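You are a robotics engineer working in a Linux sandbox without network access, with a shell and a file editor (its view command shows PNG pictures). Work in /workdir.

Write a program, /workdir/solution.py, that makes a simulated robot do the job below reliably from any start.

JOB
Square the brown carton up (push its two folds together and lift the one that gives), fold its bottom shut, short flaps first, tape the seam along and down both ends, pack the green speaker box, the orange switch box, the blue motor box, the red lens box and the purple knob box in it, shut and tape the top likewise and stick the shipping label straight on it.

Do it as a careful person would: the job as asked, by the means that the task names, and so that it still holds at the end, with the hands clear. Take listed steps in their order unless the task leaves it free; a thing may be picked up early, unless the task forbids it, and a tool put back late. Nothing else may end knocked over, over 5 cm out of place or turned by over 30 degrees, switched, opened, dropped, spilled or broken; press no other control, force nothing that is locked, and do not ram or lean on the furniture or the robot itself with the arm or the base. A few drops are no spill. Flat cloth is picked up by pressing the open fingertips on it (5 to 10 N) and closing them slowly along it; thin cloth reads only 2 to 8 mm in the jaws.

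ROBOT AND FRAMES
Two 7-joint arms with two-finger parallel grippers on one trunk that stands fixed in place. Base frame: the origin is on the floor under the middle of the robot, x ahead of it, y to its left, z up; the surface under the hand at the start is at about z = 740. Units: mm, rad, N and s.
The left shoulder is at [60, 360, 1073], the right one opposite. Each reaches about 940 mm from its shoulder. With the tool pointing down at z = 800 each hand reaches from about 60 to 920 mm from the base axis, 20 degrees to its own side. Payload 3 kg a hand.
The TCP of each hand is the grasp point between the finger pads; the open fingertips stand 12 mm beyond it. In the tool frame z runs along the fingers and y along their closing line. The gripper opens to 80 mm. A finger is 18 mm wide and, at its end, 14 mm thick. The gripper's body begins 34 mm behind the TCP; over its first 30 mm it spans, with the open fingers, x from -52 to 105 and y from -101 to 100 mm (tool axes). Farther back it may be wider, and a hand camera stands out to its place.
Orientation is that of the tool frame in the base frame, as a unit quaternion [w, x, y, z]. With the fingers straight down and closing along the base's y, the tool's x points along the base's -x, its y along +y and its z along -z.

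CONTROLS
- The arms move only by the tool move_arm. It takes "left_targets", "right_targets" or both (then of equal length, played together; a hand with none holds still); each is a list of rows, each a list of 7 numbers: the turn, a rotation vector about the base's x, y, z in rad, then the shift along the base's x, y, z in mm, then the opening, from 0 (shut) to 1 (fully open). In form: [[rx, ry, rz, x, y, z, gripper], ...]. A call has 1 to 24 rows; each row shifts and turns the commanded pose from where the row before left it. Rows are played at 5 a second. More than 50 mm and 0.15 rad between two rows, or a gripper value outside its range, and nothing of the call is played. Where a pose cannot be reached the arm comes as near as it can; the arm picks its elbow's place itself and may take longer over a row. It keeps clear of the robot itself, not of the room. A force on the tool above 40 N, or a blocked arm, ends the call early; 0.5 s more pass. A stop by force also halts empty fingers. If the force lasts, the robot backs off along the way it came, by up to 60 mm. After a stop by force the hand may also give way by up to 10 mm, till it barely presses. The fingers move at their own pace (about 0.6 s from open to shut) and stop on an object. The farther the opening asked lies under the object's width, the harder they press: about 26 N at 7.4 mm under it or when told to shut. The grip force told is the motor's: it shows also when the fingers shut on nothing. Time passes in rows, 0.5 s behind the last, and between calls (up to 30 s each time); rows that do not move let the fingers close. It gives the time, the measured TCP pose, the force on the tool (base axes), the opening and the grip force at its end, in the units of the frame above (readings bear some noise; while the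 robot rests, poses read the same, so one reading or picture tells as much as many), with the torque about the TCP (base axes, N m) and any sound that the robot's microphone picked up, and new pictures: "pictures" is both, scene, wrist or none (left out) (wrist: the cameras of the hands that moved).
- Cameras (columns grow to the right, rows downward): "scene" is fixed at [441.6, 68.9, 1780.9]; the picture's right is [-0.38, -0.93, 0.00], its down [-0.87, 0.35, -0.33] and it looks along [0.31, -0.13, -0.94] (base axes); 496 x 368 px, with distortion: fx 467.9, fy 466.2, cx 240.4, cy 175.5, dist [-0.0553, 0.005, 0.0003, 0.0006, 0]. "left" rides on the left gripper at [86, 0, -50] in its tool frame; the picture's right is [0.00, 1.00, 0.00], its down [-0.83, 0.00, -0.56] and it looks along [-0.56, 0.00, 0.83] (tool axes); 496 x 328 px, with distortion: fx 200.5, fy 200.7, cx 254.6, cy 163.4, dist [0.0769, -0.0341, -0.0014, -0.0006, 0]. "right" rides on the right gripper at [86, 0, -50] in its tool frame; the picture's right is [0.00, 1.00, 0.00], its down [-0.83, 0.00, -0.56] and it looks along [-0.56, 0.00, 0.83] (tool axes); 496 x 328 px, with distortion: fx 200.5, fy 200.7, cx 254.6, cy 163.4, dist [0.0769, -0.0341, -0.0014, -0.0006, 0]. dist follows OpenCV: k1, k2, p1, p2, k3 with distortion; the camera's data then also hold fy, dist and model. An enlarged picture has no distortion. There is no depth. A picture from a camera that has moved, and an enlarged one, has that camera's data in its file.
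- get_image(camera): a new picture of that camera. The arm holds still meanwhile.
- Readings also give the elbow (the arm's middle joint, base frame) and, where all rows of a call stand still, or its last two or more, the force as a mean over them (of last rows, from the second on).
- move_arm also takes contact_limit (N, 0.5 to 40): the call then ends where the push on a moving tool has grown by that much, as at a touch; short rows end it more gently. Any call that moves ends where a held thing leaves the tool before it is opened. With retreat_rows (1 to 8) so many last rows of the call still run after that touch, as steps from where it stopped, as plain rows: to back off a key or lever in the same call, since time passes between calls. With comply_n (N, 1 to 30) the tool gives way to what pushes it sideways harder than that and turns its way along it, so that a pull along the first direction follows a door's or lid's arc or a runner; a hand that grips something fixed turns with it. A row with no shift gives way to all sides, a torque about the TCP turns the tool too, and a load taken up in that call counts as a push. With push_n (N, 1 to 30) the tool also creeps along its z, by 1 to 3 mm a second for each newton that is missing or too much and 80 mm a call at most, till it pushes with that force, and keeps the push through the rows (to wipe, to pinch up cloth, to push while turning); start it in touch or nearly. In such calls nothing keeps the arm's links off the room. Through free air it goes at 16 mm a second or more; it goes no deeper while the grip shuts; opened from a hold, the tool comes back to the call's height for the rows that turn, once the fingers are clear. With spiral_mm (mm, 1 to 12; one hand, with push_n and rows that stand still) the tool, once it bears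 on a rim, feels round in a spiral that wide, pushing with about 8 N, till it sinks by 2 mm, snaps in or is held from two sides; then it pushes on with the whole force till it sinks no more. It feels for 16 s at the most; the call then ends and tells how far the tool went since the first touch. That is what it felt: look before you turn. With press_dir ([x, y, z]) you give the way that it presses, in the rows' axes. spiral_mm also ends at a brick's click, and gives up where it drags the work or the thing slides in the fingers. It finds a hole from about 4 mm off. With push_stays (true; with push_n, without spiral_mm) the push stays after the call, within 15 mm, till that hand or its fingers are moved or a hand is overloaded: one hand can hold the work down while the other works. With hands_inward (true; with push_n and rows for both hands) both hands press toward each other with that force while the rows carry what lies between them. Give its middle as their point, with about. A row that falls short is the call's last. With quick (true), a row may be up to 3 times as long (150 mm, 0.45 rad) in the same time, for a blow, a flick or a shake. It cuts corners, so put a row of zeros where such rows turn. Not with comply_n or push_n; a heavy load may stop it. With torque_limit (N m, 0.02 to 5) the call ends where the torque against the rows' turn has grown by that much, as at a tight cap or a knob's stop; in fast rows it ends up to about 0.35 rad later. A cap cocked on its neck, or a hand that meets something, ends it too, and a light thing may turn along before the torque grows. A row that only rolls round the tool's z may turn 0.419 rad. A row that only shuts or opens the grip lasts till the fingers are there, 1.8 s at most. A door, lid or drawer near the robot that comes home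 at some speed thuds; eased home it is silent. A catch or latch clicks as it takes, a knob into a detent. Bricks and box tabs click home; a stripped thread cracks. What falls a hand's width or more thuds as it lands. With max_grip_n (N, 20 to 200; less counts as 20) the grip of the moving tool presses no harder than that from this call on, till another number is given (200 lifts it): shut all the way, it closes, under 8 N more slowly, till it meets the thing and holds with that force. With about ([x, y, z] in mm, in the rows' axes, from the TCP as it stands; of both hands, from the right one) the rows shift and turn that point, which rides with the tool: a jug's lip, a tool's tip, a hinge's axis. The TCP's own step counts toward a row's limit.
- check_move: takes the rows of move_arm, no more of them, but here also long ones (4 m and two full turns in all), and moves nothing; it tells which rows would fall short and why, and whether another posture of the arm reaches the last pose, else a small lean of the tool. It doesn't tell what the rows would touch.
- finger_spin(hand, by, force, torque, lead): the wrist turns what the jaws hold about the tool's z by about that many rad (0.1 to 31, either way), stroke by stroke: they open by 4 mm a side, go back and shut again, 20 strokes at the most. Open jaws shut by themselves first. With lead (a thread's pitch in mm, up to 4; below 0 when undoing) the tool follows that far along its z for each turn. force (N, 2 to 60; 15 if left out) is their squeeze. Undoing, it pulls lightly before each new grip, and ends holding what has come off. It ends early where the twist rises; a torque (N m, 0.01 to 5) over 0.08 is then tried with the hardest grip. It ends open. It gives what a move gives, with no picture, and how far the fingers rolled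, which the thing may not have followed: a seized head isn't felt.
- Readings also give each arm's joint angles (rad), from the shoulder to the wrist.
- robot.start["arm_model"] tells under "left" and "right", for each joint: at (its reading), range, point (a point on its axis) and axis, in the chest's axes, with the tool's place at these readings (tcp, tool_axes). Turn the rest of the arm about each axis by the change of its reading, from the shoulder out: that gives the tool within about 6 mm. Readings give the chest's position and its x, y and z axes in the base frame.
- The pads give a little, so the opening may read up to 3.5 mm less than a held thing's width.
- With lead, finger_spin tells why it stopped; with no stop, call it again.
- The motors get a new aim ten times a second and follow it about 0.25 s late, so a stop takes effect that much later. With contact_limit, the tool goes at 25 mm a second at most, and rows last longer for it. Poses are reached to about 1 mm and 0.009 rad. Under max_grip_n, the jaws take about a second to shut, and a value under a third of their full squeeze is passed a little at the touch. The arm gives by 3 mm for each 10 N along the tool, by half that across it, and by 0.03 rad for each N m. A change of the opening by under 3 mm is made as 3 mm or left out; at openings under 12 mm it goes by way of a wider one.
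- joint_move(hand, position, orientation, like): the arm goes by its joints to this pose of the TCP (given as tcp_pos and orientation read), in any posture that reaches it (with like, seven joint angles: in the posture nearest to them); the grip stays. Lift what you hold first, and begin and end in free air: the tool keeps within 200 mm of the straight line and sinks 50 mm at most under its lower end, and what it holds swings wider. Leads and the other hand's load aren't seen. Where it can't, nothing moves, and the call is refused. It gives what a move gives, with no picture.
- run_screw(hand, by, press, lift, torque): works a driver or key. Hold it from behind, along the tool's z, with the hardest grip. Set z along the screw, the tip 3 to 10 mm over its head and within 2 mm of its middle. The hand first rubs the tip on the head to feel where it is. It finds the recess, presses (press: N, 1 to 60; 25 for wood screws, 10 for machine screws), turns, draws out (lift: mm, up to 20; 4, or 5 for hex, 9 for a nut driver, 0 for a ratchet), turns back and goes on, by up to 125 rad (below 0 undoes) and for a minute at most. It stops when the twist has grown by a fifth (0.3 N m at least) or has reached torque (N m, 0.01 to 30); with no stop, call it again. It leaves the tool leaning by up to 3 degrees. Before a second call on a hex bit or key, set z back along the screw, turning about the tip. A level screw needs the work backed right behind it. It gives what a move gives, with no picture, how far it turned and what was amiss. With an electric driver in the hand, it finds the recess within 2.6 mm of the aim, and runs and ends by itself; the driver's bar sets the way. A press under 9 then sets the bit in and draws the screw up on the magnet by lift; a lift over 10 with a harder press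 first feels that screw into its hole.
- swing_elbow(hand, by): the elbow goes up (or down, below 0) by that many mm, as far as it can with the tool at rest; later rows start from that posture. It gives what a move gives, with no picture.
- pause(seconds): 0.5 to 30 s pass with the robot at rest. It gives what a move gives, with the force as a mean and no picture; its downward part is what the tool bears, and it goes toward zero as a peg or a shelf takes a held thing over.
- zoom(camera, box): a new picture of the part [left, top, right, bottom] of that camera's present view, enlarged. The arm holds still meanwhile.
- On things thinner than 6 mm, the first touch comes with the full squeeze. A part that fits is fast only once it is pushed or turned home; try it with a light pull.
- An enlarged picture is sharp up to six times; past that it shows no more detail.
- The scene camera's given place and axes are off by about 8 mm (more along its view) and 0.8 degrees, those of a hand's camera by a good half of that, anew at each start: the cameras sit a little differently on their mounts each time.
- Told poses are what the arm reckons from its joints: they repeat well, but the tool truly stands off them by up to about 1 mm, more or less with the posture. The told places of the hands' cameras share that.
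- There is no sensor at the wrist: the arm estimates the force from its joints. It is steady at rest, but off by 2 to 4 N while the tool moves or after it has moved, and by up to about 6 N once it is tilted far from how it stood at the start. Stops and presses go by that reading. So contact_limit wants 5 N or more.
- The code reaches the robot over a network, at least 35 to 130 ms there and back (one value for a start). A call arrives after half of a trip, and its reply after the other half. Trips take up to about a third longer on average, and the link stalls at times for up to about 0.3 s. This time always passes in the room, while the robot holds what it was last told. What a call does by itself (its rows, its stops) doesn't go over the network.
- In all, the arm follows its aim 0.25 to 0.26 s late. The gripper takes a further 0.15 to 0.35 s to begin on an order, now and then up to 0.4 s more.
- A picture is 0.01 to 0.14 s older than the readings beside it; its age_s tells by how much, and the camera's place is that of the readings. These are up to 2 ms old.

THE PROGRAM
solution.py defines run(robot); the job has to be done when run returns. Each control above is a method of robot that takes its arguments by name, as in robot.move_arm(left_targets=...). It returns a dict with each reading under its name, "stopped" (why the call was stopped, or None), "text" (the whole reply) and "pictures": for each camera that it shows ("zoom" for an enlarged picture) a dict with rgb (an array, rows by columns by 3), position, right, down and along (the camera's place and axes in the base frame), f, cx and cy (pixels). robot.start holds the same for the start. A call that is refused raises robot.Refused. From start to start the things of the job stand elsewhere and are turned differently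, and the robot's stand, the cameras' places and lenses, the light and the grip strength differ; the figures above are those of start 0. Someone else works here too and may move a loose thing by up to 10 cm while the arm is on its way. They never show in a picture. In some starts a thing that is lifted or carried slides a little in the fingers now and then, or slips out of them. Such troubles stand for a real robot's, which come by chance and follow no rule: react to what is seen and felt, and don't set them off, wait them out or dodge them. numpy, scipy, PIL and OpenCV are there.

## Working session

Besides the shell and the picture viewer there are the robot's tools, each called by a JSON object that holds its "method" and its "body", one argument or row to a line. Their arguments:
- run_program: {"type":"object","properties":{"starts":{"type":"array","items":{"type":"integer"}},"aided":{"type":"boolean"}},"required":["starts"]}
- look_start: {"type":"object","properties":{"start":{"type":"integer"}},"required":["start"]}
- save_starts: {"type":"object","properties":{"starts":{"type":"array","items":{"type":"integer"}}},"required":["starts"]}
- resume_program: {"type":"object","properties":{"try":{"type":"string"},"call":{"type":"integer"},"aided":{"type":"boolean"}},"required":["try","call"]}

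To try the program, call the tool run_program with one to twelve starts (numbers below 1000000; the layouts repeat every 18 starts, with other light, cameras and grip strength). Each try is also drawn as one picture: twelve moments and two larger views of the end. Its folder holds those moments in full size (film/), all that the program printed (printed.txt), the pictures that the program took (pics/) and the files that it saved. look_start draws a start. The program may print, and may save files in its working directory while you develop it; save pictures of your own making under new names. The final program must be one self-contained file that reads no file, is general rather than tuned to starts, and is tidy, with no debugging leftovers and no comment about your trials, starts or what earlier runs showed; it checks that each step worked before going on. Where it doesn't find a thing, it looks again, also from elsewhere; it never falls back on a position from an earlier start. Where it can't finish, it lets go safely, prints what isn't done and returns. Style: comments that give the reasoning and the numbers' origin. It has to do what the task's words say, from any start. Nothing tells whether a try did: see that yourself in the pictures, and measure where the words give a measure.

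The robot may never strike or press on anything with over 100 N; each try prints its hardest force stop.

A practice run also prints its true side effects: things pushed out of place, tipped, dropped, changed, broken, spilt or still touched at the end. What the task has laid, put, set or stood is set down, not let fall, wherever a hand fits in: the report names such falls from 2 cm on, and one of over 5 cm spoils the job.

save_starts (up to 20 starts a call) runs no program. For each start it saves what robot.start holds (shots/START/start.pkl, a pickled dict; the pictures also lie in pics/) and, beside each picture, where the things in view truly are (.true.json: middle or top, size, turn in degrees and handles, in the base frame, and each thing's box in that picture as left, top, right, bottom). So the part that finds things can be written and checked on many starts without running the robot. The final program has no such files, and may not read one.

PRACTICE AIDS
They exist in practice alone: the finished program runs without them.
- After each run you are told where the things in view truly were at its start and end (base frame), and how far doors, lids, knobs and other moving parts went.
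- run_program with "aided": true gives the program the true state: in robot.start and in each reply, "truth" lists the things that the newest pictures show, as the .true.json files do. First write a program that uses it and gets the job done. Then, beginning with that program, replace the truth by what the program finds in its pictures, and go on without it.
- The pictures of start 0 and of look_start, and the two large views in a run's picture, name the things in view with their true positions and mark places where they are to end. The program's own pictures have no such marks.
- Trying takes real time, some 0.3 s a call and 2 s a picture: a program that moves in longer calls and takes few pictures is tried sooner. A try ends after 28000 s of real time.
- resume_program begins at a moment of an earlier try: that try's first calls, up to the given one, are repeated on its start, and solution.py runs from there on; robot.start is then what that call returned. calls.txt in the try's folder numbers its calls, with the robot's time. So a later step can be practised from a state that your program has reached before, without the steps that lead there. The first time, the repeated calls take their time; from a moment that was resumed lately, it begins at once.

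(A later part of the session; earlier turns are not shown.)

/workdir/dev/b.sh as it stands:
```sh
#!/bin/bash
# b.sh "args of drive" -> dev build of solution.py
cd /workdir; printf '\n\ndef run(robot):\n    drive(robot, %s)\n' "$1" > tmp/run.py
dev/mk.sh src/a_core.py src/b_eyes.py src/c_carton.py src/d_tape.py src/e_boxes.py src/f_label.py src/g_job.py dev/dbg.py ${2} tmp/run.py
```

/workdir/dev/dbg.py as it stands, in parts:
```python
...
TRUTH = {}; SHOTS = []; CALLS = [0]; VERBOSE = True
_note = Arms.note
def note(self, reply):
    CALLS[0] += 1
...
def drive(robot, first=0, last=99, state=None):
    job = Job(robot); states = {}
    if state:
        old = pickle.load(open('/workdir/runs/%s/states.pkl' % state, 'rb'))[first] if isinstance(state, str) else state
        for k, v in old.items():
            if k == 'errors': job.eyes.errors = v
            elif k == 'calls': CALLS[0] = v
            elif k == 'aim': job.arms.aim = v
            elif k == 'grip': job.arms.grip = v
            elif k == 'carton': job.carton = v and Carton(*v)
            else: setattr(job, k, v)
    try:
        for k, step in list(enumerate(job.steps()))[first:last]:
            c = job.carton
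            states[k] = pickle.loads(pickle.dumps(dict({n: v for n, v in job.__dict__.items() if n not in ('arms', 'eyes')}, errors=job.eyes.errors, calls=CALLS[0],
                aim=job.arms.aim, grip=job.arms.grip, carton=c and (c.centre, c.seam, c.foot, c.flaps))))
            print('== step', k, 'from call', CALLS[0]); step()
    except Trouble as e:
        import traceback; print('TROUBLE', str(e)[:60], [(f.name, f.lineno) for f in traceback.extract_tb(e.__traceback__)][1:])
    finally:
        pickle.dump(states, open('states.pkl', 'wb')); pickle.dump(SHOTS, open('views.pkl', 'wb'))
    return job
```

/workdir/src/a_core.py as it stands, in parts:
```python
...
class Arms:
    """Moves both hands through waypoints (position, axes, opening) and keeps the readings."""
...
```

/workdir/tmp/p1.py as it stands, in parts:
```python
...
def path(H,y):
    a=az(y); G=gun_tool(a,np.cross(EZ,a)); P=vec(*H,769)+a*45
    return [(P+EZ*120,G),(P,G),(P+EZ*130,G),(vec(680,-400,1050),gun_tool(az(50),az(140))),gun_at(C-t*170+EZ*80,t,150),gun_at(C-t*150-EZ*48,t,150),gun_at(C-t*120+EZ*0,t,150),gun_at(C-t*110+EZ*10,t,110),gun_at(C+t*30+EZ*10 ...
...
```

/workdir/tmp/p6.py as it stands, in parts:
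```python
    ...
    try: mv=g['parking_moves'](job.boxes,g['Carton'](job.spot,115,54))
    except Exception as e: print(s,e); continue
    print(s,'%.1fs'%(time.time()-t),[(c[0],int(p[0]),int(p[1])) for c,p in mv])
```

```bash
cd /workdir; python3 - <<'E'
import sys; sys.path.insert(0,'tmp'); from ed import *
sub('dev/dbg.py','_note = Arms.note\n','''import builtins
def print(*a, **k):
    with open('log.txt', 'a') as f: builtins.print(*a, file=f, **k)
    if not str(a[0])[:1].isdigit() and not str(a[0]).startswith(('== step', 'survey', '   ')): builtins.print(*a, **k)
_note = Arms.note
''')
sub('dev/dbg.py','''    except Trouble as e:
        import traceback; print('TROUBLE', str(e)[:60], [(f.name, f.lineno) for f in traceback.extract_tb(e.__traceback__)][1:])''','''    except Exception as e:
        import traceback; print('TROUBLE', CALLS[0], repr(e)[:160], [(f.name, f.lineno) for f in traceback.extract_tb(e.__traceback__)][1:4])''')
sub('dev/dbg.py',"print('== step', k, 'from call', CALLS[0]); step()","print('== step', k, 'from call', CALLS[0], 't', job.arms.reading['t']); step()")
E
dev/b.sh "0, 99"
```

```text
(no output)
```

{"method": "run_program", "body": {
  "starts": [0,3,7,9,13,17],
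  "aided": true
}}

```text
start 0: the program ran to its end; ended at 37 s after 28 calls; force stops 0; side effects: purple knob box was let fall 4 cm into its place; picture: runs/061_start0/film.png
truly, at the start (base frame, mm): brown carton middle [664.0, -163.0, 742.0], turned -75.0 degrees; green speaker box middle [774.0, 307.0, 757.0], turned 7.0 degrees; brown carton inside top [621.0, -174.0, 818.0], turned -75.0 degrees; orange switch box middle [644.0, 31.0, 757.0], turned 52.0 degrees; blue motor box middle [907.0, 166.0, 757.0], turned -106.0 degrees; red lens box middle [731.0, 175.0, 757.0], turned 62.0 degrees; purple knob box middle [832.0, 66.0, 757.0], turned 175.0 degrees; shipping label middle [943.0, -450.0, 815.0], turned -88.0 degrees; brown carton back wall middle [702.0, -307.0, 751.0], turned to 178.0 degrees (shut 90.0, open 0.0); brown carton back bottom flap middle [617.0, -330.0, 751.0], turned to 0.0 degrees (shut 90.0, open 0.0); brown carton front bottom flap middle [578.0, -185.0, 742.0], turned to 0.0 degrees (shut 90.0, open 0.0); brown carton left wall middle [655.0, -129.0, 748.0], turned to 2.0 degrees (shut 90.0, open 0.0); brown carton left bottom flap middle [573.0, -150.0, 748.0], turned to 0.0 degrees (shut 90.0, open 0.0); brown carton back top flap middle [788.0, -285.0, 751.0], turned to 0.0 degrees (shut 90.0, open 0.0); brown carton front top flap middle [750.0, -140.0, 742.0], turned to 0.0 degrees (shut 90.0, open 0.0); brown carton left top flap middle [737.0, -107.0, 748.0], turned to 0.0 degrees (shut 90.0, open 0.0)
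truly, at the end (base frame, mm): brown carton middle [664.0, -163.0, 742.0], turned -75.0 degrees; green speaker box middle [774.0, 307.0, 757.0], turned 7.0 degrees; brown carton inside top [621.0, -174.0, 818.0], turned -75.0 degrees; orange switch box middle [644.0, 31.0, 757.0], turned 52.0 degrees; blue motor box middle [907.0, 166.0, 757.0], turned -106.0 degrees; red lens box middle [731.0, 175.0, 757.0], turned 62.0 degrees; purple knob box middle [830.0, 63.0, 757.0], turned 178.0 degrees; shipping label middle [943.0, -450.0, 815.0], turned -88.0 degrees; brown carton left top flap middle [737.0, -107.0, 748.0], turned to 0.0 degrees (shut 90.0, open 0.0); brown carton front top flap middle [750.0, -140.0, 742.0], turned to 0.0 degrees (shut 90.0, open 0.0); brown carton left wall middle [655.0, -129.0, 748.0], turned to 2.0 degrees (shut 90.0, open 0.0); leaflet middle [1006.0, -157.0, 873.0], turned -87.0 degrees; brown carton back wall middle [702.0, -307.0, 751.0], turned to 178.0 degrees (shut 90.0, open 0.0); brown carton back bottom flap middle [617.0, -330.0, 751.0], turned to 0.0 degrees (shut 90.0, open 0.0); brown carton back top flap middle [788.0, -285.0, 751.0], turned to 0.0 degrees (shut 90.0, open 0.0); brown carton left bottom flap middle [573.0, -150.0, 748.0], turned to 0.0 degrees (shut 90.0, open 0.0)
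truly, parts that move: brown carton back wall turns from 90 (shut) to 0 (open) degrees: 178 at the start, 178 to 178 on the way, 178 at the end; brown carton back bottom flap turns from 90 (shut) to 0 (open) degrees: 0 at the start, 0 to 0 on the way, 0 at the end; brown carton front bottom flap turns from 90 (shut) to 0 (open) degrees: 0 at the start, 0 to 0 on the way, 0 at the end; brown carton left wall turns from 90 (shut) to 0 (open) degrees: 2 at the start, 2 to 2 on the way, 2 at the end; brown carton left bottom flap turns from 90 (shut) to 0 (open) degrees: 0 at the start, 0 to 0 on the way, 0 at the end; brown carton back top flap turns from 90 (shut) to 0 (open) degrees: 0 at the start, 0 to 0 on the way, 0 at the end; brown carton front top flap turns from 90 (shut) to 0 (open) degrees: 0 at the start, 0 to 0 on the way, 0 at the end; brown carton left top flap turns from 90 (shut) to 0 (open) degrees: 0 at the start, 0 to 0 on the way, 0 at the end
TROUBLE 28 Trouble('a move was cut short (stopped in row 2 (left hand): the held thing left the tool; the commanded pose is now the measured one)') [('clear_the_spot', 1034), ('shift', 153), ('one', 150)]

start 3: the program ran to its end; ended at 708 s after 406 calls; force stops 0; side effects: wj spares0 is still touched; picture: runs/061_start3/film.png
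truly, at the start (base frame, mm): brown carton middle [660.0, -35.0, 742.0], turned -92.0 degrees; green speaker box middle [651.0, 144.0, 757.0], turned -73.0 degrees; brown carton inside top [615.0, -34.0, 818.0], turned -92.0 degrees; orange switch box middle [777.0, 283.0, 757.0], turned 9.0 degrees; blue motor box middle [630.0, 250.0, 757.0], turned -9.0 degrees; red lens box middle [625.0, 378.0, 757.0], turned -11.0 degrees; purple knob box middle [786.0, 170.0, 757.0], turned -60.0 degrees; shipping label middle [887.0, -343.0, 815.0], turned -88.0 degrees; brown carton back wall middle [656.0, -185.0, 751.0], turned to 178.0 degrees (shut 90.0, open 0.0); brown carton back bottom flap middle [567.0, -182.0, 751.0], turned to 0.0 degrees (shut 90.0, open 0.0); brown carton back top flap middle [745.0, -187.0, 751.0], turned to 0.0 degrees (shut 90.0, open 0.0); brown carton front bottom flap middle [571.0, -32.0, 742.0], turned to 0.0 degrees (shut 90.0, open 0.0); brown carton left wall middle [661.0, 0.0, 748.0], turned to 2.0 degrees (shut 90.0, open 0.0); brown carton left bottom flap middle [576.0, 3.0, 748.0], turned to 0.0 degrees (shut 90.0, open 0.0); brown carton front top flap middle [749.0, -37.0, 742.0], turned to 0.0 degrees (shut 90.0, open 0.0); brown carton left top flap middle [746.0, -2.0, 748.0], turned to 0.0 degrees (shut 90.0, open 0.0)
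truly, at the end (base frame, mm): brown carton middle [585.0, -38.0, 792.0], turned 115.0 degrees; green speaker box middle [766.0, 346.0, 757.0], turned -154.0 degrees; brown carton inside top [655.0, -6.0, 748.0], turned 115.0 degrees; orange switch box middle [719.0, 380.0, 757.0], turned 26.0 degrees; blue motor box middle [693.0, 287.0, 757.0], turned 25.0 degrees; red lens box middle [625.0, 378.0, 757.0], turned -11.0 degrees; purple knob box middle [787.0, 258.0, 757.0], turned -155.0 degrees; shipping label middle [887.0, -343.0, 815.0], turned -88.0 degrees; brown carton left top flap middle [717.0, -134.0, 857.0], turned to -62.9 degrees (shut 90.0, open 0.0); brown carton right top flap middle [590.0, 129.0, 856.0], turned to -64.6 degrees (shut 90.0, open 0.0); brown carton right wall middle [606.0, 98.0, 792.0], turned to 87.4 degrees (shut 90.0, open 0.0); brown carton back top flap middle [749.0, 45.0, 866.0], turned to -52.6 degrees (shut 90.0, open 0.0); brown carton back wall middle [722.0, 32.0, 792.0], turned to 92.6 degrees (shut 90.0, open 0.0); brown carton right bottom flap middle [624.0, 65.0, 745.0], turned to 89.8 degrees (shut 90.0, open 0.0); brown carton left wall middle [701.0, -104.0, 792.0], turned to 87.4 degrees (shut 90.0, open 0.0); brown carton front top flap middle [558.0, -51.0, 866.0], turned to -52.8 degrees (shut 90.0, open 0.0)
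truly, parts that move: brown carton back wall turns from 90 (shut) to 0 (open) degrees: 178 at the start, 45 to 178 on the way, 92.6 at the end; brown carton back bottom flap turns from 90 (shut) to 0 (open) degrees: 0 at the start, -2.2 to 90.3 on the way, 90 at the end; brown carton back top flap turns from 90 (shut) to 0 (open) degrees: 0 at the start, -92.4 to 0.8 on the way, -52.6 at the end; brown carton front bottom flap turns from 90 (shut) to 0 (open) degrees: 0 at the start, -0.1 to 90.4 on the way, 90.1 at the end; brown carton left wall turns from 90 (shut) to 0 (open) degrees: 2 at the start, 2 to 104.6 on the way, 87.4 at the end; brown carton left bottom flap turns from 90 (shut) to 0 (open) degrees: 0 at the start, 0 to 147.6 on the way, 89.8 at the end; brown carton front top flap turns from 90 (shut) to 0 (open) degrees: 0 at the start, -92.6 to 1.7 on the way, -52.8 at the end; brown carton left top flap turns from 90 (shut) to 0 (open) degrees: 0 at the start, -109.2 to 0 on the way, -62.9 at the end
TROUBLE 406 Trouble('the green box could not be taken') [('pack', 1104), ('take_box', 1027)]

start 7: the program ran to its end; ended at 54 s after 39 calls; force stops 0; side effects: purple knob box was let fall 4 cm into its place; picture: runs/061_start7/film.png
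truly, at the start (base frame, mm): brown carton middle [672.0, 37.0, 742.0], turned -91.0 degrees; green speaker box middle [613.0, 223.0, 757.0], turned -65.0 degrees; brown carton inside top [628.0, 37.0, 818.0], turned -91.0 degrees; orange switch box middle [602.0, 334.0, 757.0], turned -34.0 degrees; blue motor box middle [733.0, 201.0, 757.0], turned -168.0 degrees; red lens box middle [712.0, 387.0, 757.0], turned 113.0 degrees; purple knob box middle [868.0, 366.0, 757.0], turned 147.0 degrees; shipping label middle [894.0, -304.0, 815.0], turned -87.0 degrees; brown carton back bottom flap middle [582.0, -112.0, 751.0], turned to 0.0 degrees (shut 90.0, open 0.0); brown carton right bottom flap middle [586.0, -148.0, 744.0], turned to -0.0 degrees (shut 90.0, open 0.0); brown carton front bottom flap middle [583.0, 37.0, 742.0], turned to 0.0 degrees (shut 90.0, open 0.0); brown carton left bottom flap middle [588.0, 73.0, 748.0], turned to 0.0 degrees (shut 90.0, open 0.0); brown carton back wall middle [671.0, -113.0, 751.0], turned to 178.0 degrees (shut 90.0, open 0.0); brown carton left wall middle [673.0, 72.0, 748.0], turned to 2.0 degrees (shut 90.0, open 0.0)
truly, at the end (base frame, mm): brown carton middle [672.0, 37.0, 742.0], turned -91.0 degrees; green speaker box middle [613.0, 223.0, 757.0], turned -65.0 degrees; brown carton inside top [628.0, 37.0, 818.0], turned -91.0 degrees; orange switch box middle [602.0, 334.0, 757.0], turned -34.0 degrees; blue motor box middle [696.0, 287.0, 757.0], turned -155.0 degrees; red lens box middle [712.0, 387.0, 757.0], turned 113.0 degrees; purple knob box middle [869.0, 375.0, 757.0], turned 148.0 degrees; shipping label middle [894.0, -304.0, 815.0], turned -87.0 degrees; brown carton left top flap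 middle [758.0, 71.0, 748.0], turned to 0.0 degrees (shut 90.0, open 0.0); brown carton right wall middle [671.0, -149.0, 744.0], turned to 2.0 degrees (shut 90.0, open 0.0); brown carton front top flap middle [761.0, 36.0, 742.0], turned to 0.0 degrees (shut 90.0, open 0.0); brown carton right bottom flap middle [586.0, -148.0, 744.0], turned to -0.0 degrees (shut 90.0, open 0.0); brown carton back wall middle [671.0, -113.0, 751.0], turned to 178.0 degrees (shut 90.0, open 0.0); brown carton left wall middle [673.0, 72.0, 748.0], turned to 2.0 degrees (shut 90.0, open 0.0); red tape gun middle [782.0, -480.0, 769.0], turned -6.0 degrees; brown carton back top flap middle [760.0, -114.0, 751.0], turned to 0.0 degrees (shut 90.0, open 0.0)
truly, parts that move: brown carton back bottom flap turns from 90 (shut) to 0 (open) degrees: 0 at the start, 0 to 0 on the way, 0 at the end; brown carton right bottom flap turns from 90 (shut) to 0 (open) degrees: -0 at the start, -0 to -0 on the way, -0 at the end; brown carton front bottom flap turns from 90 (shut) to 0 (open) degrees: 0 at the start, 0 to 0 on the way, 0 at the end; brown carton left bottom flap turns from 90 (shut) to 0 (open) degrees: 0 at the start, 0 to 0 on the way, 0 at the end; brown carton back wall turns from 90 (shut) to 0 (open) degrees: 178 at the start, 178 to 178 on the way, 178 at the end; brown carton left wall turns from 90 (shut) to 0 (open) degrees: 2 at the start, 2 to 2 on the way, 2 at the end; brown carton back top flap turns from 90 (shut) to 0 (open) degrees: 0 at the start, 0 to 0 on the way, 0 at the end; brown carton left top flap turns from 90 (shut) to 0 (open) degrees: 0 at the start, 0 to 0 on the way, 0 at the end
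TROUBLE 39 Trouble('a move was cut short (stopped in row 2 (left hand): the held thing left the tool; the commanded pose is now the measured one)') [('clear_the_spot', 1034), ('shift', 153), ('one', 150)]

start 9: the program ran to its end; ended at 73 s after 46 calls; force stops 0; side effects: wj spares0 is still touched; picture: runs/061_start9/film.png
truly, at the start (base frame, mm): brown carton middle [682.0, -68.0, 742.0], turned -77.0 degrees; green speaker box middle [624.0, 160.0, 757.0], turned 40.0 degrees; brown carton inside top [639.0, -77.0, 818.0], turned -77.0 degrees; orange switch box middle [859.0, 228.0, 757.0], turned 3.0 degrees; blue motor box middle [717.0, 139.0, 757.0], turned -88.0 degrees; red lens box middle [755.0, 339.0, 757.0], turned -88.0 degrees; purple knob box middle [834.0, 114.0, 757.0], turned 76.0 degrees; shipping label middle [947.0, -366.0, 815.0], turned -105.0 degrees; brown carton back bottom flap middle [628.0, -233.0, 751.0], turned to 0.0 degrees (shut 90.0, open 0.0); brown carton back wall middle [715.0, -214.0, 751.0], turned to 178.0 degrees (shut 90.0, open 0.0); brown carton front bottom flap middle [596.0, -87.0, 742.0], turned to 0.0 degrees (shut 90.0, open 0.0); brown carton left bottom flap middle [592.0, -52.0, 748.0], turned to 0.0 degrees (shut 90.0, open 0.0); brown carton left wall middle [675.0, -33.0, 748.0], turned to 2.0 degrees (shut 90.0, open 0.0); brown carton back top flap middle [802.0, -194.0, 751.0], turned to 0.0 degrees (shut 90.0, open 0.0); brown carton front top flap middle [769.0, -48.0, 742.0], turned to 0.0 degrees (shut 90.0, open 0.0); brown carton left top flap middle [757.0, -15.0, 748.0], turned to 0.0 degrees (shut 90.0, open 0.0)
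truly, at the end (base frame, mm): brown carton middle [682.0, -68.0, 742.0], turned -77.0 degrees; green speaker box middle [624.0, 160.0, 757.0], turned 40.0 degrees; brown carton inside top [639.0, -77.0, 818.0], turned -77.0 degrees; orange switch box middle [859.0, 228.0, 757.0], turned 3.0 degrees; blue motor box middle [717.0, 139.0, 757.0], turned -88.0 degrees; red lens box middle [755.0, 339.0, 757.0], turned -88.0 degrees; purple knob box middle [834.0, 114.0, 757.0], turned 76.0 degrees; shipping label middle [947.0, -366.0, 815.0], turned -105.0 degrees; brown carton left wall middle [675.0, -33.0, 748.0], turned to 2.0 degrees (shut 90.0, open 0.0); brown carton left top flap middle [757.0, -15.0, 748.0], turned to 0.0 degrees (shut 90.0, open 0.0); brown carton left bottom flap middle [592.0, -52.0, 748.0], turned to 0.0 degrees (shut 90.0, open 0.0); brown carton front top flap middle [769.0, -48.0, 742.0], turned to 0.0 degrees (shut 90.0, open 0.0); brown carton front bottom flap middle [596.0, -87.0, 742.0], turned to 0.0 degrees (shut 90.0, open 0.0); brown carton back bottom flap middle [628.0, -233.0, 751.0], turned to 0.0 degrees (shut 90.0, open 0.0); brown carton back wall middle [715.0, -214.0, 751.0], turned to 178.0 degrees (shut 90.0, open 0.0); brown carton back top flap middle [802.0, -194.0, 751.0], turned to 0.0 degrees (shut 90.0, open 0.0)
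truly, parts that move: brown carton back bottom flap turns from 90 (shut) to 0 (open) degrees: 0 at the start, 0 to 0 on the way, 0 at the end; brown carton back wall turns from 90 (shut) to 0 (open) degrees: 178 at the start, 178 to 178 on the way, 178 at the end; brown carton front bottom flap turns from 90 (shut) to 0 (open) degrees: 0 at the start, 0 to 0 on the way, 0 at the end; brown carton left bottom flap turns from 90 (shut) to 0 (open) degrees: 0 at the start, 0 to 0 on the way, 0 at the end; brown carton left wall turns from 90 (shut) to 0 (open) degrees: 2 at the start, 2 to 2 on the way, 2 at the end; brown carton back top flap turns from 90 (shut) to 0 (open) degrees: 0 at the start, 0 to 0 on the way, 0 at the end; brown carton front top flap turns from 90 (shut) to 0 (open) degrees: 0 at the start, 0 to 0 on the way, 0 at the end; brown carton left top flap turns from 90 (shut) to 0 (open) degrees: 0 at the start, 0 to 0 on the way, 0 at the end
TROUBLE 46 Trouble('the green box could not be taken') [('clear_the_spot', 1033), ('take_box', 1027)]

start 13: the program ran to its end; ended at 114 s after 83 calls; force stops 0; side effects: wj spares4 is still touched; picture: runs/061_start13/film.png
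truly, at the start (base frame, mm): brown carton middle [739.0, -133.0, 742.0], turned -100.0 degrees; green speaker box middle [760.0, 55.0, 757.0], turned 113.0 degrees; brown carton inside top [695.0, -125.0, 818.0], turned -100.0 degrees; orange switch box middle [642.0, 131.0, 757.0], turned -104.0 degrees; blue motor box middle [794.0, 196.0, 757.0], turned 159.0 degrees; red lens box middle [679.0, 335.0, 757.0], turned 7.0 degrees; purple knob box middle [903.0, 185.0, 757.0], turned -176.0 degrees; shipping label middle [947.0, -395.0, 815.0], turned -90.0 degrees; brown carton back bottom flap middle [624.0, -264.0, 751.0], turned to 0.0 degrees (shut 90.0, open 0.0); brown carton right bottom flap middle [622.0, -300.0, 744.0], turned to -0.0 degrees (shut 90.0, open 0.0); brown carton front bottom flap middle [651.0, -117.0, 742.0], turned to 0.0 degrees (shut 90.0, open 0.0); brown carton back wall middle [712.0, -280.0, 751.0], turned to 178.0 degrees (shut 90.0, open 0.0); brown carton left bottom flap middle [661.0, -83.0, 748.0], turned to 0.0 degrees (shut 90.0, open 0.0); brown carton left wall middle [745.0, -98.0, 748.0], turned to 2.0 degrees (shut 90.0, open 0.0); brown carton back top flap middle [799.0, -296.0, 751.0], turned to 0.0 degrees (shut 90.0, open 0.0); brown carton front top flap middle [826.0, -149.0, 742.0], turned to 0.0 degrees (shut 90.0, open 0.0)
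truly, at the end (base frame, mm): brown carton middle [739.0, -133.0, 742.0], turned -100.0 degrees; green speaker box middle [760.0, 55.0, 757.0], turned 113.0 degrees; brown carton inside top [695.0, -125.0, 818.0], turned -100.0 degrees; orange switch box middle [811.0, 277.0, 757.0], turned -156.0 degrees; blue motor box middle [813.0, 378.0, 757.0], turned -155.0 degrees; red lens box middle [713.0, 377.0, 757.0], turned 25.0 degrees; purple knob box middle [770.0, 212.0, 757.0], turned -174.0 degrees; shipping label middle [947.0, -395.0, 815.0], turned -90.0 degrees; brown carton left wall middle [745.0, -98.0, 748.0], turned to 2.0 degrees (shut 90.0, open 0.0); brown carton back wall middle [712.0, -280.0, 751.0], turned to 178.0 degrees (shut 90.0, open 0.0); brown carton back bottom flap middle [624.0, -264.0, 751.0], turned to 0.0 degrees (shut 90.0, open 0.0); brown carton left bottom flap middle [661.0, -83.0, 748.0], turned to 0.0 degrees (shut 90.0, open 0.0); brown carton left top flap middle [828.0, -114.0, 748.0], turned to 0.0 degrees (shut 90.0, open 0.0); brown carton back top flap middle [799.0, -296.0, 751.0], turned to 0.0 degrees (shut 90.0, open 0.0); brown carton front bottom flap middle [651.0, -117.0, 742.0], turned to 0.0 degrees (shut 90.0, open 0.0); brown carton front top flap middle [826.0, -149.0, 742.0], turned to 0.0 degrees (shut 90.0, open 0.0)
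truly, parts that move: brown carton back bottom flap turns from 90 (shut) to 0 (open) degrees: 0 at the start, 0 to 0 on the way, 0 at the end; brown carton right bottom flap turns from 90 (shut) to 0 (open) degrees: -0 at the start, -0 to -0 on the way, -0 at the end; brown carton front bottom flap turns from 90 (shut) to 0 (open) degrees: 0 at the start, 0 to 0 on the way, 0 at the end; brown carton back wall turns from 90 (shut) to 0 (open) degrees: 178 at the start, 178 to 178 on the way, 178 at the end; brown carton left bottom flap turns from 90 (shut) to 0 (open) degrees: 0 at the start, 0 to 0 on the way, 0 at the end; brown carton left wall turns from 90 (shut) to 0 (open) degrees: 2 at the start, 2 to 2 on the way, 2 at the end; brown carton back top flap turns from 90 (shut) to 0 (open) degrees: 0 at the start, 0 to 0 on the way, 0 at the end; brown carton front top flap turns from 90 (shut) to 0 (open) degrees: 0 at the start, 0 to 0 on the way, 0 at the end
TROUBLE 83 Trouble('the purple box could not be taken') [('clear_the_spot', 1033), ('take_box', 1027)]

start 17: the program ran to its end; ended at 763 s after 427 calls; force stops 0; side effects: none; picture: runs/061_start17/film.png
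truly, at the start (base frame, mm): brown carton middle [693.0, -176.0, 742.0], turned -98.0 degrees; green speaker box middle [555.0, 66.0, 757.0], turned 34.0 degrees; brown carton inside top [649.0, -170.0, 818.0], turned -98.0 degrees; orange switch box middle [586.0, 236.0, 757.0], turned 157.0 degrees; blue motor box middle [646.0, 73.0, 757.0], turned -95.0 degrees; red lens box middle [684.0, 242.0, 757.0], turned 67.0 degrees; purple knob box middle [809.0, 165.0, 757.0], turned -140.0 degrees; shipping label middle [930.0, -463.0, 815.0], turned -115.0 degrees; brown carton back bottom flap middle [585.0, -312.0, 751.0], turned to 0.0 degrees (shut 90.0, open 0.0); brown carton front bottom flap middle [605.0, -164.0, 742.0], turned to 0.0 degrees (shut 90.0, open 0.0); brown carton left bottom flap middle [614.0, -130.0, 748.0], turned to 0.0 degrees (shut 90.0, open 0.0); brown carton right bottom flap middle [584.0, -348.0, 744.0], turned to -0.0 degrees (shut 90.0, open 0.0); brown carton back wall middle [673.0, -324.0, 751.0], turned to 178.0 degrees (shut 90.0, open 0.0); brown carton left wall middle [698.0, -141.0, 748.0], turned to 2.0 degrees (shut 90.0, open 0.0); brown carton right wall middle [668.0, -359.0, 744.0], turned to 2.0 degrees (shut 90.0, open 0.0); brown carton left top flap middle [782.0, -153.0, 748.0], turned to 0.0 degrees (shut 90.0, open 0.0)
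truly, at the end (base frame, mm): brown carton middle [587.0, -52.0, 792.0], turned 118.0 degrees; green speaker box middle [627.0, 59.0, 764.0], turned 30.0 degrees; brown carton inside top [655.0, -15.0, 748.0], turned 118.0 degrees; orange switch box middle [748.0, 257.0, 757.0], turned -154.0 degrees; blue motor box middle [622.0, 377.0, 757.0], turned -156.0 degrees; red lens box middle [813.0, 347.0, 757.0], turned 25.0 degrees; purple knob box middle [723.0, 377.0, 757.0], turned -155.0 degrees; shipping label middle [930.0, -463.0, 815.0], turned -115.0 degrees; brown carton back top flap middle [746.0, 42.0, 866.0], turned to -53.5 degrees (shut 90.0, open 0.0); brown carton right top flap middle [582.0, 115.0, 856.0], turned to -64.3 degrees (shut 90.0, open 0.0); brown carton right wall middle [600.0, 86.0, 792.0], turned to 87.4 degrees (shut 90.0, open 0.0); brown carton back wall middle [719.0, 27.0, 792.0], turned to 92.6 degrees (shut 90.0, open 0.0); brown carton left top flap middle [724.0, -140.0, 857.0], turned to -62.9 degrees (shut 90.0, open 0.0); brown carton right bottom flap middle [620.0, 53.0, 745.0], turned to 89.7 degrees (shut 90.0, open 0.0); brown carton back bottom flap middle [686.0, 9.0, 742.0], turned to 90.0 degrees (shut 90.0, open 0.0); brown carton front top flap middle [561.0, -66.0, 866.0], turned to -52.2 degrees (shut 90.0, open 0.0)
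truly, parts that move: brown carton back bottom flap turns from 90 (shut) to 0 (open) degrees: 0 at the start, -2.3 to 90.3 on the way, 90 at the end; brown carton front bottom flap turns from 90 (shut) to 0 (open) degrees: 0 at the start, -1.5 to 90.3 on the way, 90 at the end; brown carton left bottom flap turns from 90 (shut) to 0 (open) degrees: 0 at the start, 0 to 147.9 on the way, 89.8 at the end; brown carton right bottom flap turns from 90 (shut) to 0 (open) degrees: -0 at the start, -0 to 149.3 on the way, 89.7 at the end; brown carton back wall turns from 90 (shut) to 0 (open) degrees: 178 at the start, 45 to 178 on the way, 92.6 at the end; brown carton left wall turns from 90 (shut) to 0 (open) degrees: 2 at the start, 2 to 104.5 on the way, 87.4 at the end; brown carton right wall turns from 90 (shut) to 0 (open) degrees: 2 at the start, 2 to 135 on the way, 87.4 at the end; brown carton left top flap turns from 90 (shut) to 0 (open) degrees: 0 at the start, -109.5 to 0 on the way, -62.9 at the end
TROUBLE 427 Trouble('a move was cut short (stopped in row 3 (left hand): the held thing left the tool; the commanded pose is now the measured one)') [('pack', 1105), ('put_in', 886), ('one', 150)]
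```

```bash
cd /workdir; for s in 0 7 9 13; do echo "--- $s"; grep -v '^ *right ' runs/061_start$s/log.txt | cut -c1-190 | tail -n +3 | tail -12; done; echo --- 3; cut -c1-200 runs/061_start3/log.txt | grep -v -e ' wall ' -e '^[0-9]* -\?[0-9]* L' | sed -e 's/ L \[[^]]*\] R \[[^]]*\]//' | tail -52
```

```text
--- 0
== step 1 from call 17 t 12.6
24 purple L [-0.6  0.7  0. ] R [-0.3 -3.  -2.3]  [833.4  66.9  -4.8] 0.7727272727272727 [832.  66. 757. 175.   0.]
   ! 28 stopped in row 2 (left hand): the held thing left the tool; the commanded pose is now the measured one []
      left [833.4  67.1 819.6] F [ 0.   0.4 -0.4] T [-0.  -0.1  0. ] q 0.11 1.12 0.4 1.14 -0.76 0.63 -2.45
TROUBLE 28 Trouble('a move was cut short (stopped in row 2 (left hand): the held thing left the tool; the commanded pose is now the measured one)') [('clear_the_spot', 1034), ('shift', 153),
--- 7
== step 1 from call 17 t 12.5
24 blue L [ 1.3 -0.2  0.4] R [1.2 1.7 2.3]  [733.2 202.   12.4] 0.43283582089552236 [ 733.  201.  757. -168.    0.]
35 purple L [-0.2 -0.3  1. ] R [0.1 2.4 0.2]  [867.7 369.4 -29.2] 0.8676470588235294 [868. 366. 757. 147.   0.]
   ! 39 stopped in row 2 (left hand): the held thing left the tool; the commanded pose is now the measured one []
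      left [867.3 369.4 820.6] F [ 0.2 -0.8  0.7] T [ 0.2 -0.1 -0.2] q -0.54 1.19 0.74 1.24 -0.71 0.62 -3.42
TROUBLE 39 Trouble('a move was cut short (stopped in row 2 (left hand): the held thing left the tool; the commanded pose is now the measured one)') [('clear_the_spot', 1034), ('shift', 153),
--- 9
   ! 31 stopped in row 2 (left hand): the force on the tool changed by as much as was asked; the commanded pose now li []
      left [630.  175.1 789. ] F [-0.7  1.1  2.1] T [-0.   0.1  0.1] q 0.05 0.79 0.36 1.67 -0.48 1.14 -0.2
34 green L [-3.1 -1.4  1.3] R [ 1.2  0.6 -0.3]  [643.2 160.3 -50. ] 0.34328358208955223 [624. 160. 757.  40.   0.]
   ! 36 stopped in row 2 (left hand): the force on the tool changed by as much as was asked; the commanded pose now li []
      left [643.  160.5 789.1] F [-2.3 -0.9  0.9] T [ 0.1  0.  -0. ] q 0.09 0.83 0.36 1.58 -0.49 1.18 -0.21
39 green L [-0.9  0.3  0.5] R [0.9 1.1 0.1]  [ 637.4  185.1 -214. ] 0.3333333333333333 [624. 160. 757.  40.   0.]
   ! 41 stopped in row 2 (left hand): the force on the tool changed by as much as was asked; the commanded pose now li []
      left [636.4 184.3 789.1] F [-2.4 -0.6  3.1] T [0.  0.1 0.1] q -0.33 0.72 0.48 2.1 -1.13 0.09 -2.63
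44 green L [-1.5 -1.2 -0.1] R [ 0.2 -0.1  0.5]  [ 628.8  174.9 -227.8] 0.2878787878787879 [624. 160. 757.  40.   0.]
   ! 46 stopped in row 2 (left hand): the force on the tool changed by as much as was asked; the commanded pose now li []
      left [628.8 174.4 789.1] F [-2.8  0.7  2.6] T [-0.   0.1  0. ] q -0.48 0.78 0.63 2.12 -1.03 0.14 -3.02
TROUBLE 46 Trouble('the green box could not be taken') [('clear_the_spot', 1033), ('take_box', 1027)]
--- 13
57 purple L [ 0.2 -0.1 -0.5] R [-1.  -0.3  0.3]  [904.3 187.    4.2] 0.7575757575757576 [ 903.  185.  757. -176.    0.]
64 purple L [ 0.2 -0.9 -1.6] R [-0.6 -1.7  0.2]  [887.9 184.5  94.7] 0.2923076923076923 [ 871.  191.  757. -175.    0.]
71 purple L [-0.6  0.9 -0.8] R [ 1.  -0.6 -0.3]  [772.8 213.7   5.5] 0.7538461538461538 [ 770.  212.  757. -174.    0.]
   ! 73 stopped in row 3 (left hand): the force on the tool changed by as much as was asked; the commanded pose now li []
      left [772.3 213.1 783.7] F [-2.3 -1.4  0.1] T [ 0.4 -0.  -0. ] q -0.15 0.91 0.38 1.63 -1.04 0.41 -2.09
76 purple L [-0.4  0.9 -0.5] R [-0.6  1.4  0.5]  [784.9 224.9  98. ] 0.30303030303030304 [ 770.  212.  757. -174.    0.]
   ! 78 stopped in row 3 (left hand): the force on the tool changed by as much as was asked; the commanded pose now li []
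      left [784.5 224.9 788.7] F [-1.7 -2.1  1.3] T [ 0.1 -0.1  0.1] q 0.13 1.1 0.24 1.07 -0.62 1.22 -0.89
81 purple L [ 0.  -0.9 -0.3] R [-0.7 -1.2 -0.3]  [787.4 205.  -86.7] 0.30303030303030304 [ 770.  212.  757. -174.    0.]
   ! 83 stopped in row 2 (left hand): the force on the tool changed by as much as was asked; the commanded pose now li []
      left [787.8 204.6 788.6] F [-1.  -1.1  1.8] T [0.1 0.2 0.1] q 0.13 1.13 0.29 1.03 -0.68 1.23 -0.93
TROUBLE 83 Trouble('the purple box could not be taken') [('clear_the_spot', 1033), ('take_box', 1027)]
--- 3
124 see  [665.1 -89.7   0.2   0.3] 0.81 Bbf=0 Btf=0 fbf=0 ftf=0 lbf=0 ltf=0 lw=90 rbf=0 rtf=0 | [666.  -87.5 818.5] [666. -88.] yaw -90.0
128 pinched  3.2
130 stood  3.2
139 see  [652.1  -2.6 115.4  -2.5   2.2   1.3  -0.3] 0.81 Bbf=0 Btf=0 fbf=0 ftf=0 lbf=0 ltf=0 lw=86 rbf=0 rtf=0 | [649.    2.5 866. ] [578. -26.] yaw -65.0
== step 4 from call 139 t 227.8
143 shorts  Bbf=0 Btf=0 fbf=0 ftf=0 lbf=147 ltf=0 lw=86 rbf=149 rtf=0 | [651.5  -2.  866. ] [580. -30.] yaw -65.0
150 longs  Bbf=89 Btf=0 fbf=90 ftf=1 lbf=93 ltf=0 lw=87 rbf=93 rtf=0 | [653.5  -2.  866. ] [582. -30.] yaw -66.0
158 see  [655.   -4.8 113.7  81.2  80.5  51.7  53.1] 0.92 Bbf=52 Btf=0 fbf=53 ftf=1 lbf=89 ltf=0 lw=87 rbf=90 rtf=0 | [653.5  -2.  866. ] [582. -30.] yaw -66.0
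== step 5 from call 158 t 282.9
163 held  Bbf=88 Btf=0 fbf=88 ftf=1 lbf=89 ltf=0 lw=87 rbf=90 rtf=0 | [653.5  -2.  866. ] [582. -30.] yaw -66.0
170 gun  [ 622.1 -506.1   -1.5] 1.0 [ 620. -506.   -2.]
173 gun gripped  22.7
210 top -5.0 heard: rip
218 lifted heard: snap piv 0.2 h [-45.7   0.5   0.5]
233 see  [655.6  -5.4 113.6  80.7  82.3  88.8  87. ] 0.89 Bbf=90 Btf=0 fbf=90 ftf=1 lbf=90 ltf=0 lw=87 rbf=90 rtf=0 | [652.5  -2.  866. ] [581. -30.] yaw -66.0
== step 6 from call 233 t 399.7
255 see  [651.6  -9.2 -62.4  99.9 195.5  94.1  89.1] 0.88 Bbf=90 Btf=0 fbf=90 ftf=0 lbf=90 ltf=0 lw=87 rbf=90 rtf=0 | [649.5  -6.  866. ] [719.  27.] yaw 118.0
== step 7 from call 255 t 444.8
260 held  Bbf=90 Btf=0 fbf=90 ftf=0 lbf=90 ltf=0 lw=87 rbf=90 rtf=0 | [650.  -6. 866.] [719.  27.] yaw 118.0
267 gun  [ 620.6 -509.7    3.1] 1.0 [ 619. -510.    2.]
270 gun gripped  22.0
307 top -5.0 heard: rip
315 lifted heard: snap piv 0.4 h [-46.1  -0.1   0.6]
330 see  [652.7  -7.9 117.5  66.6  80.8  84.9  87.8] 0.85 Bbf=90 Btf=0 fbf=90 ftf=0 lbf=89 ltf=0 lw=87 rbf=90 rtf=0 | [650.  -6. 866.] [719.  27.] yaw 118.0
== step 8 from call 330 t 562.0
339 tipped 
== step 9 from call 341 t 583.9
348 see  [681.5  -7.1   0.    2.9] 0.96 Bbf=90 Btf=0 fbf=90 ftf=0 lbf=89 ltf=0 lw=87 rbf=89 rtf=0 | [682.   -6.5 818.5] [682. -10.] yaw 90.0
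352 pinched  3.2
354 stood  3.2
363 see  [653.7  -6.1 115.1   2.    4.7   1.6   0.9] 0.91 Bbf=90 Btf=0 fbf=90 ftf=1 lbf=89 ltf=0 lw=87 rbf=89 rtf=0 | [650.5  -3.5 792. ] [582. -39.] yaw 115.0
== step 10 from call 363 t 623.0
377 see  [654.6  -4.5 115.9 -66.  -63.8 -55.3 -53.1] 0.95 Bbf=90 Btf=-52 fbf=90 ftf=-52 lbf=89 ltf=-62 lw=87 rbf=89 rtf=-64 | [653.5  -3.  792. ] [585. -38.] yaw 
== step 11 from call 377 t 662.4
382 green  [824.4 363.3 -63.9] 0.35384615384615387 [ 815.  347.  757. -155.    0.]
389 green  [796.9 372.5 111.7] 0.3333333333333333 [ 766.  346.  757. -154.    0.]
   ! 391 stopped in row 3 (left hand): the force on the tool changed by as much as was asked; the commanded pose now li []
      left [797.2 372.7 788.8] F [-1.1 -1.5 -0.6] T [ 0.  -0.2  0. ] q -0.06 1.12 0.23 1.04 -0.6 1.25 -0.87
      right [ 670.  -300.  1059.9] F [ 1.8  1.2 -0.3] T [-0.1  0.1  0.3] q 0.13 0.21 -0.03 1.83 0.0 1.11 0.1
394 green  [767.3 348.1  25.5] 0.328125 [ 766.  346.  757. -154.    0.]
   ! 396 stopped in row 3 (left hand): the force on the tool changed by as much as was asked; the commanded pose now li []
      left [767.1 348.3 788.9] F [-2.  -0.6 -0.7] T [ 0.1 -0.3 -0.2] q -0.3 0.84 0.33 1.71 -1.05 0.42 -1.88
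      right [ 670.  -300.  1059.9] F [-0.4 -0.3 -1. ] T [ 0.  -0.1  0.1] q 0.13 0.21 -0.03 1.83 0.0 1.11 0.09
399 green  [775.1 362.1 -63.3] 0.3484848484848485 [ 766.  346.  757. -154.    0.]
   ! 401 stopped in row 3 (left hand): the force on the tool changed by as much as was asked; the commanded pose now li []
      left [774.1 362.7 788.6] F [ 0.  -0.9 -1.6] T [0.4 0.1 0.1] q -0.05 1.04 0.19 1.18 -0.55 1.21 -0.77
      right [ 670.  -300.  1059.9] F [-0.8  0.4 -1.4] T [-0.1 -0.1  0.2] q 0.13 0.21 -0.03 1.83 0.0 1.11 0.1
404 green  [782.7 343.2 294.1] 0.30303030303030304 [ 766.  346.  757. -154.    0.]
   ! 406 stopped in row 3 (left hand): the force on the tool changed by as much as was asked; the commanded pose now li []
      left [782.6 343.3 788.6] F [-2.   2.   0.1] T [-0.1 -0.1  0. ] q -0.0 1.07 0.18 1.11 -0.53 1.23 -0.81
      right [ 670.  -300.  1059.9] F [ 0.1  0.8 -2.3] T [-0.2 -0.1  0.1] q 0.12 0.21 -0.03 1.83 0.0 1.11 0.09
TROUBLE 406 Trouble('the green box could not be taken') [('pack', 1104), ('take_box', 1027)]
```

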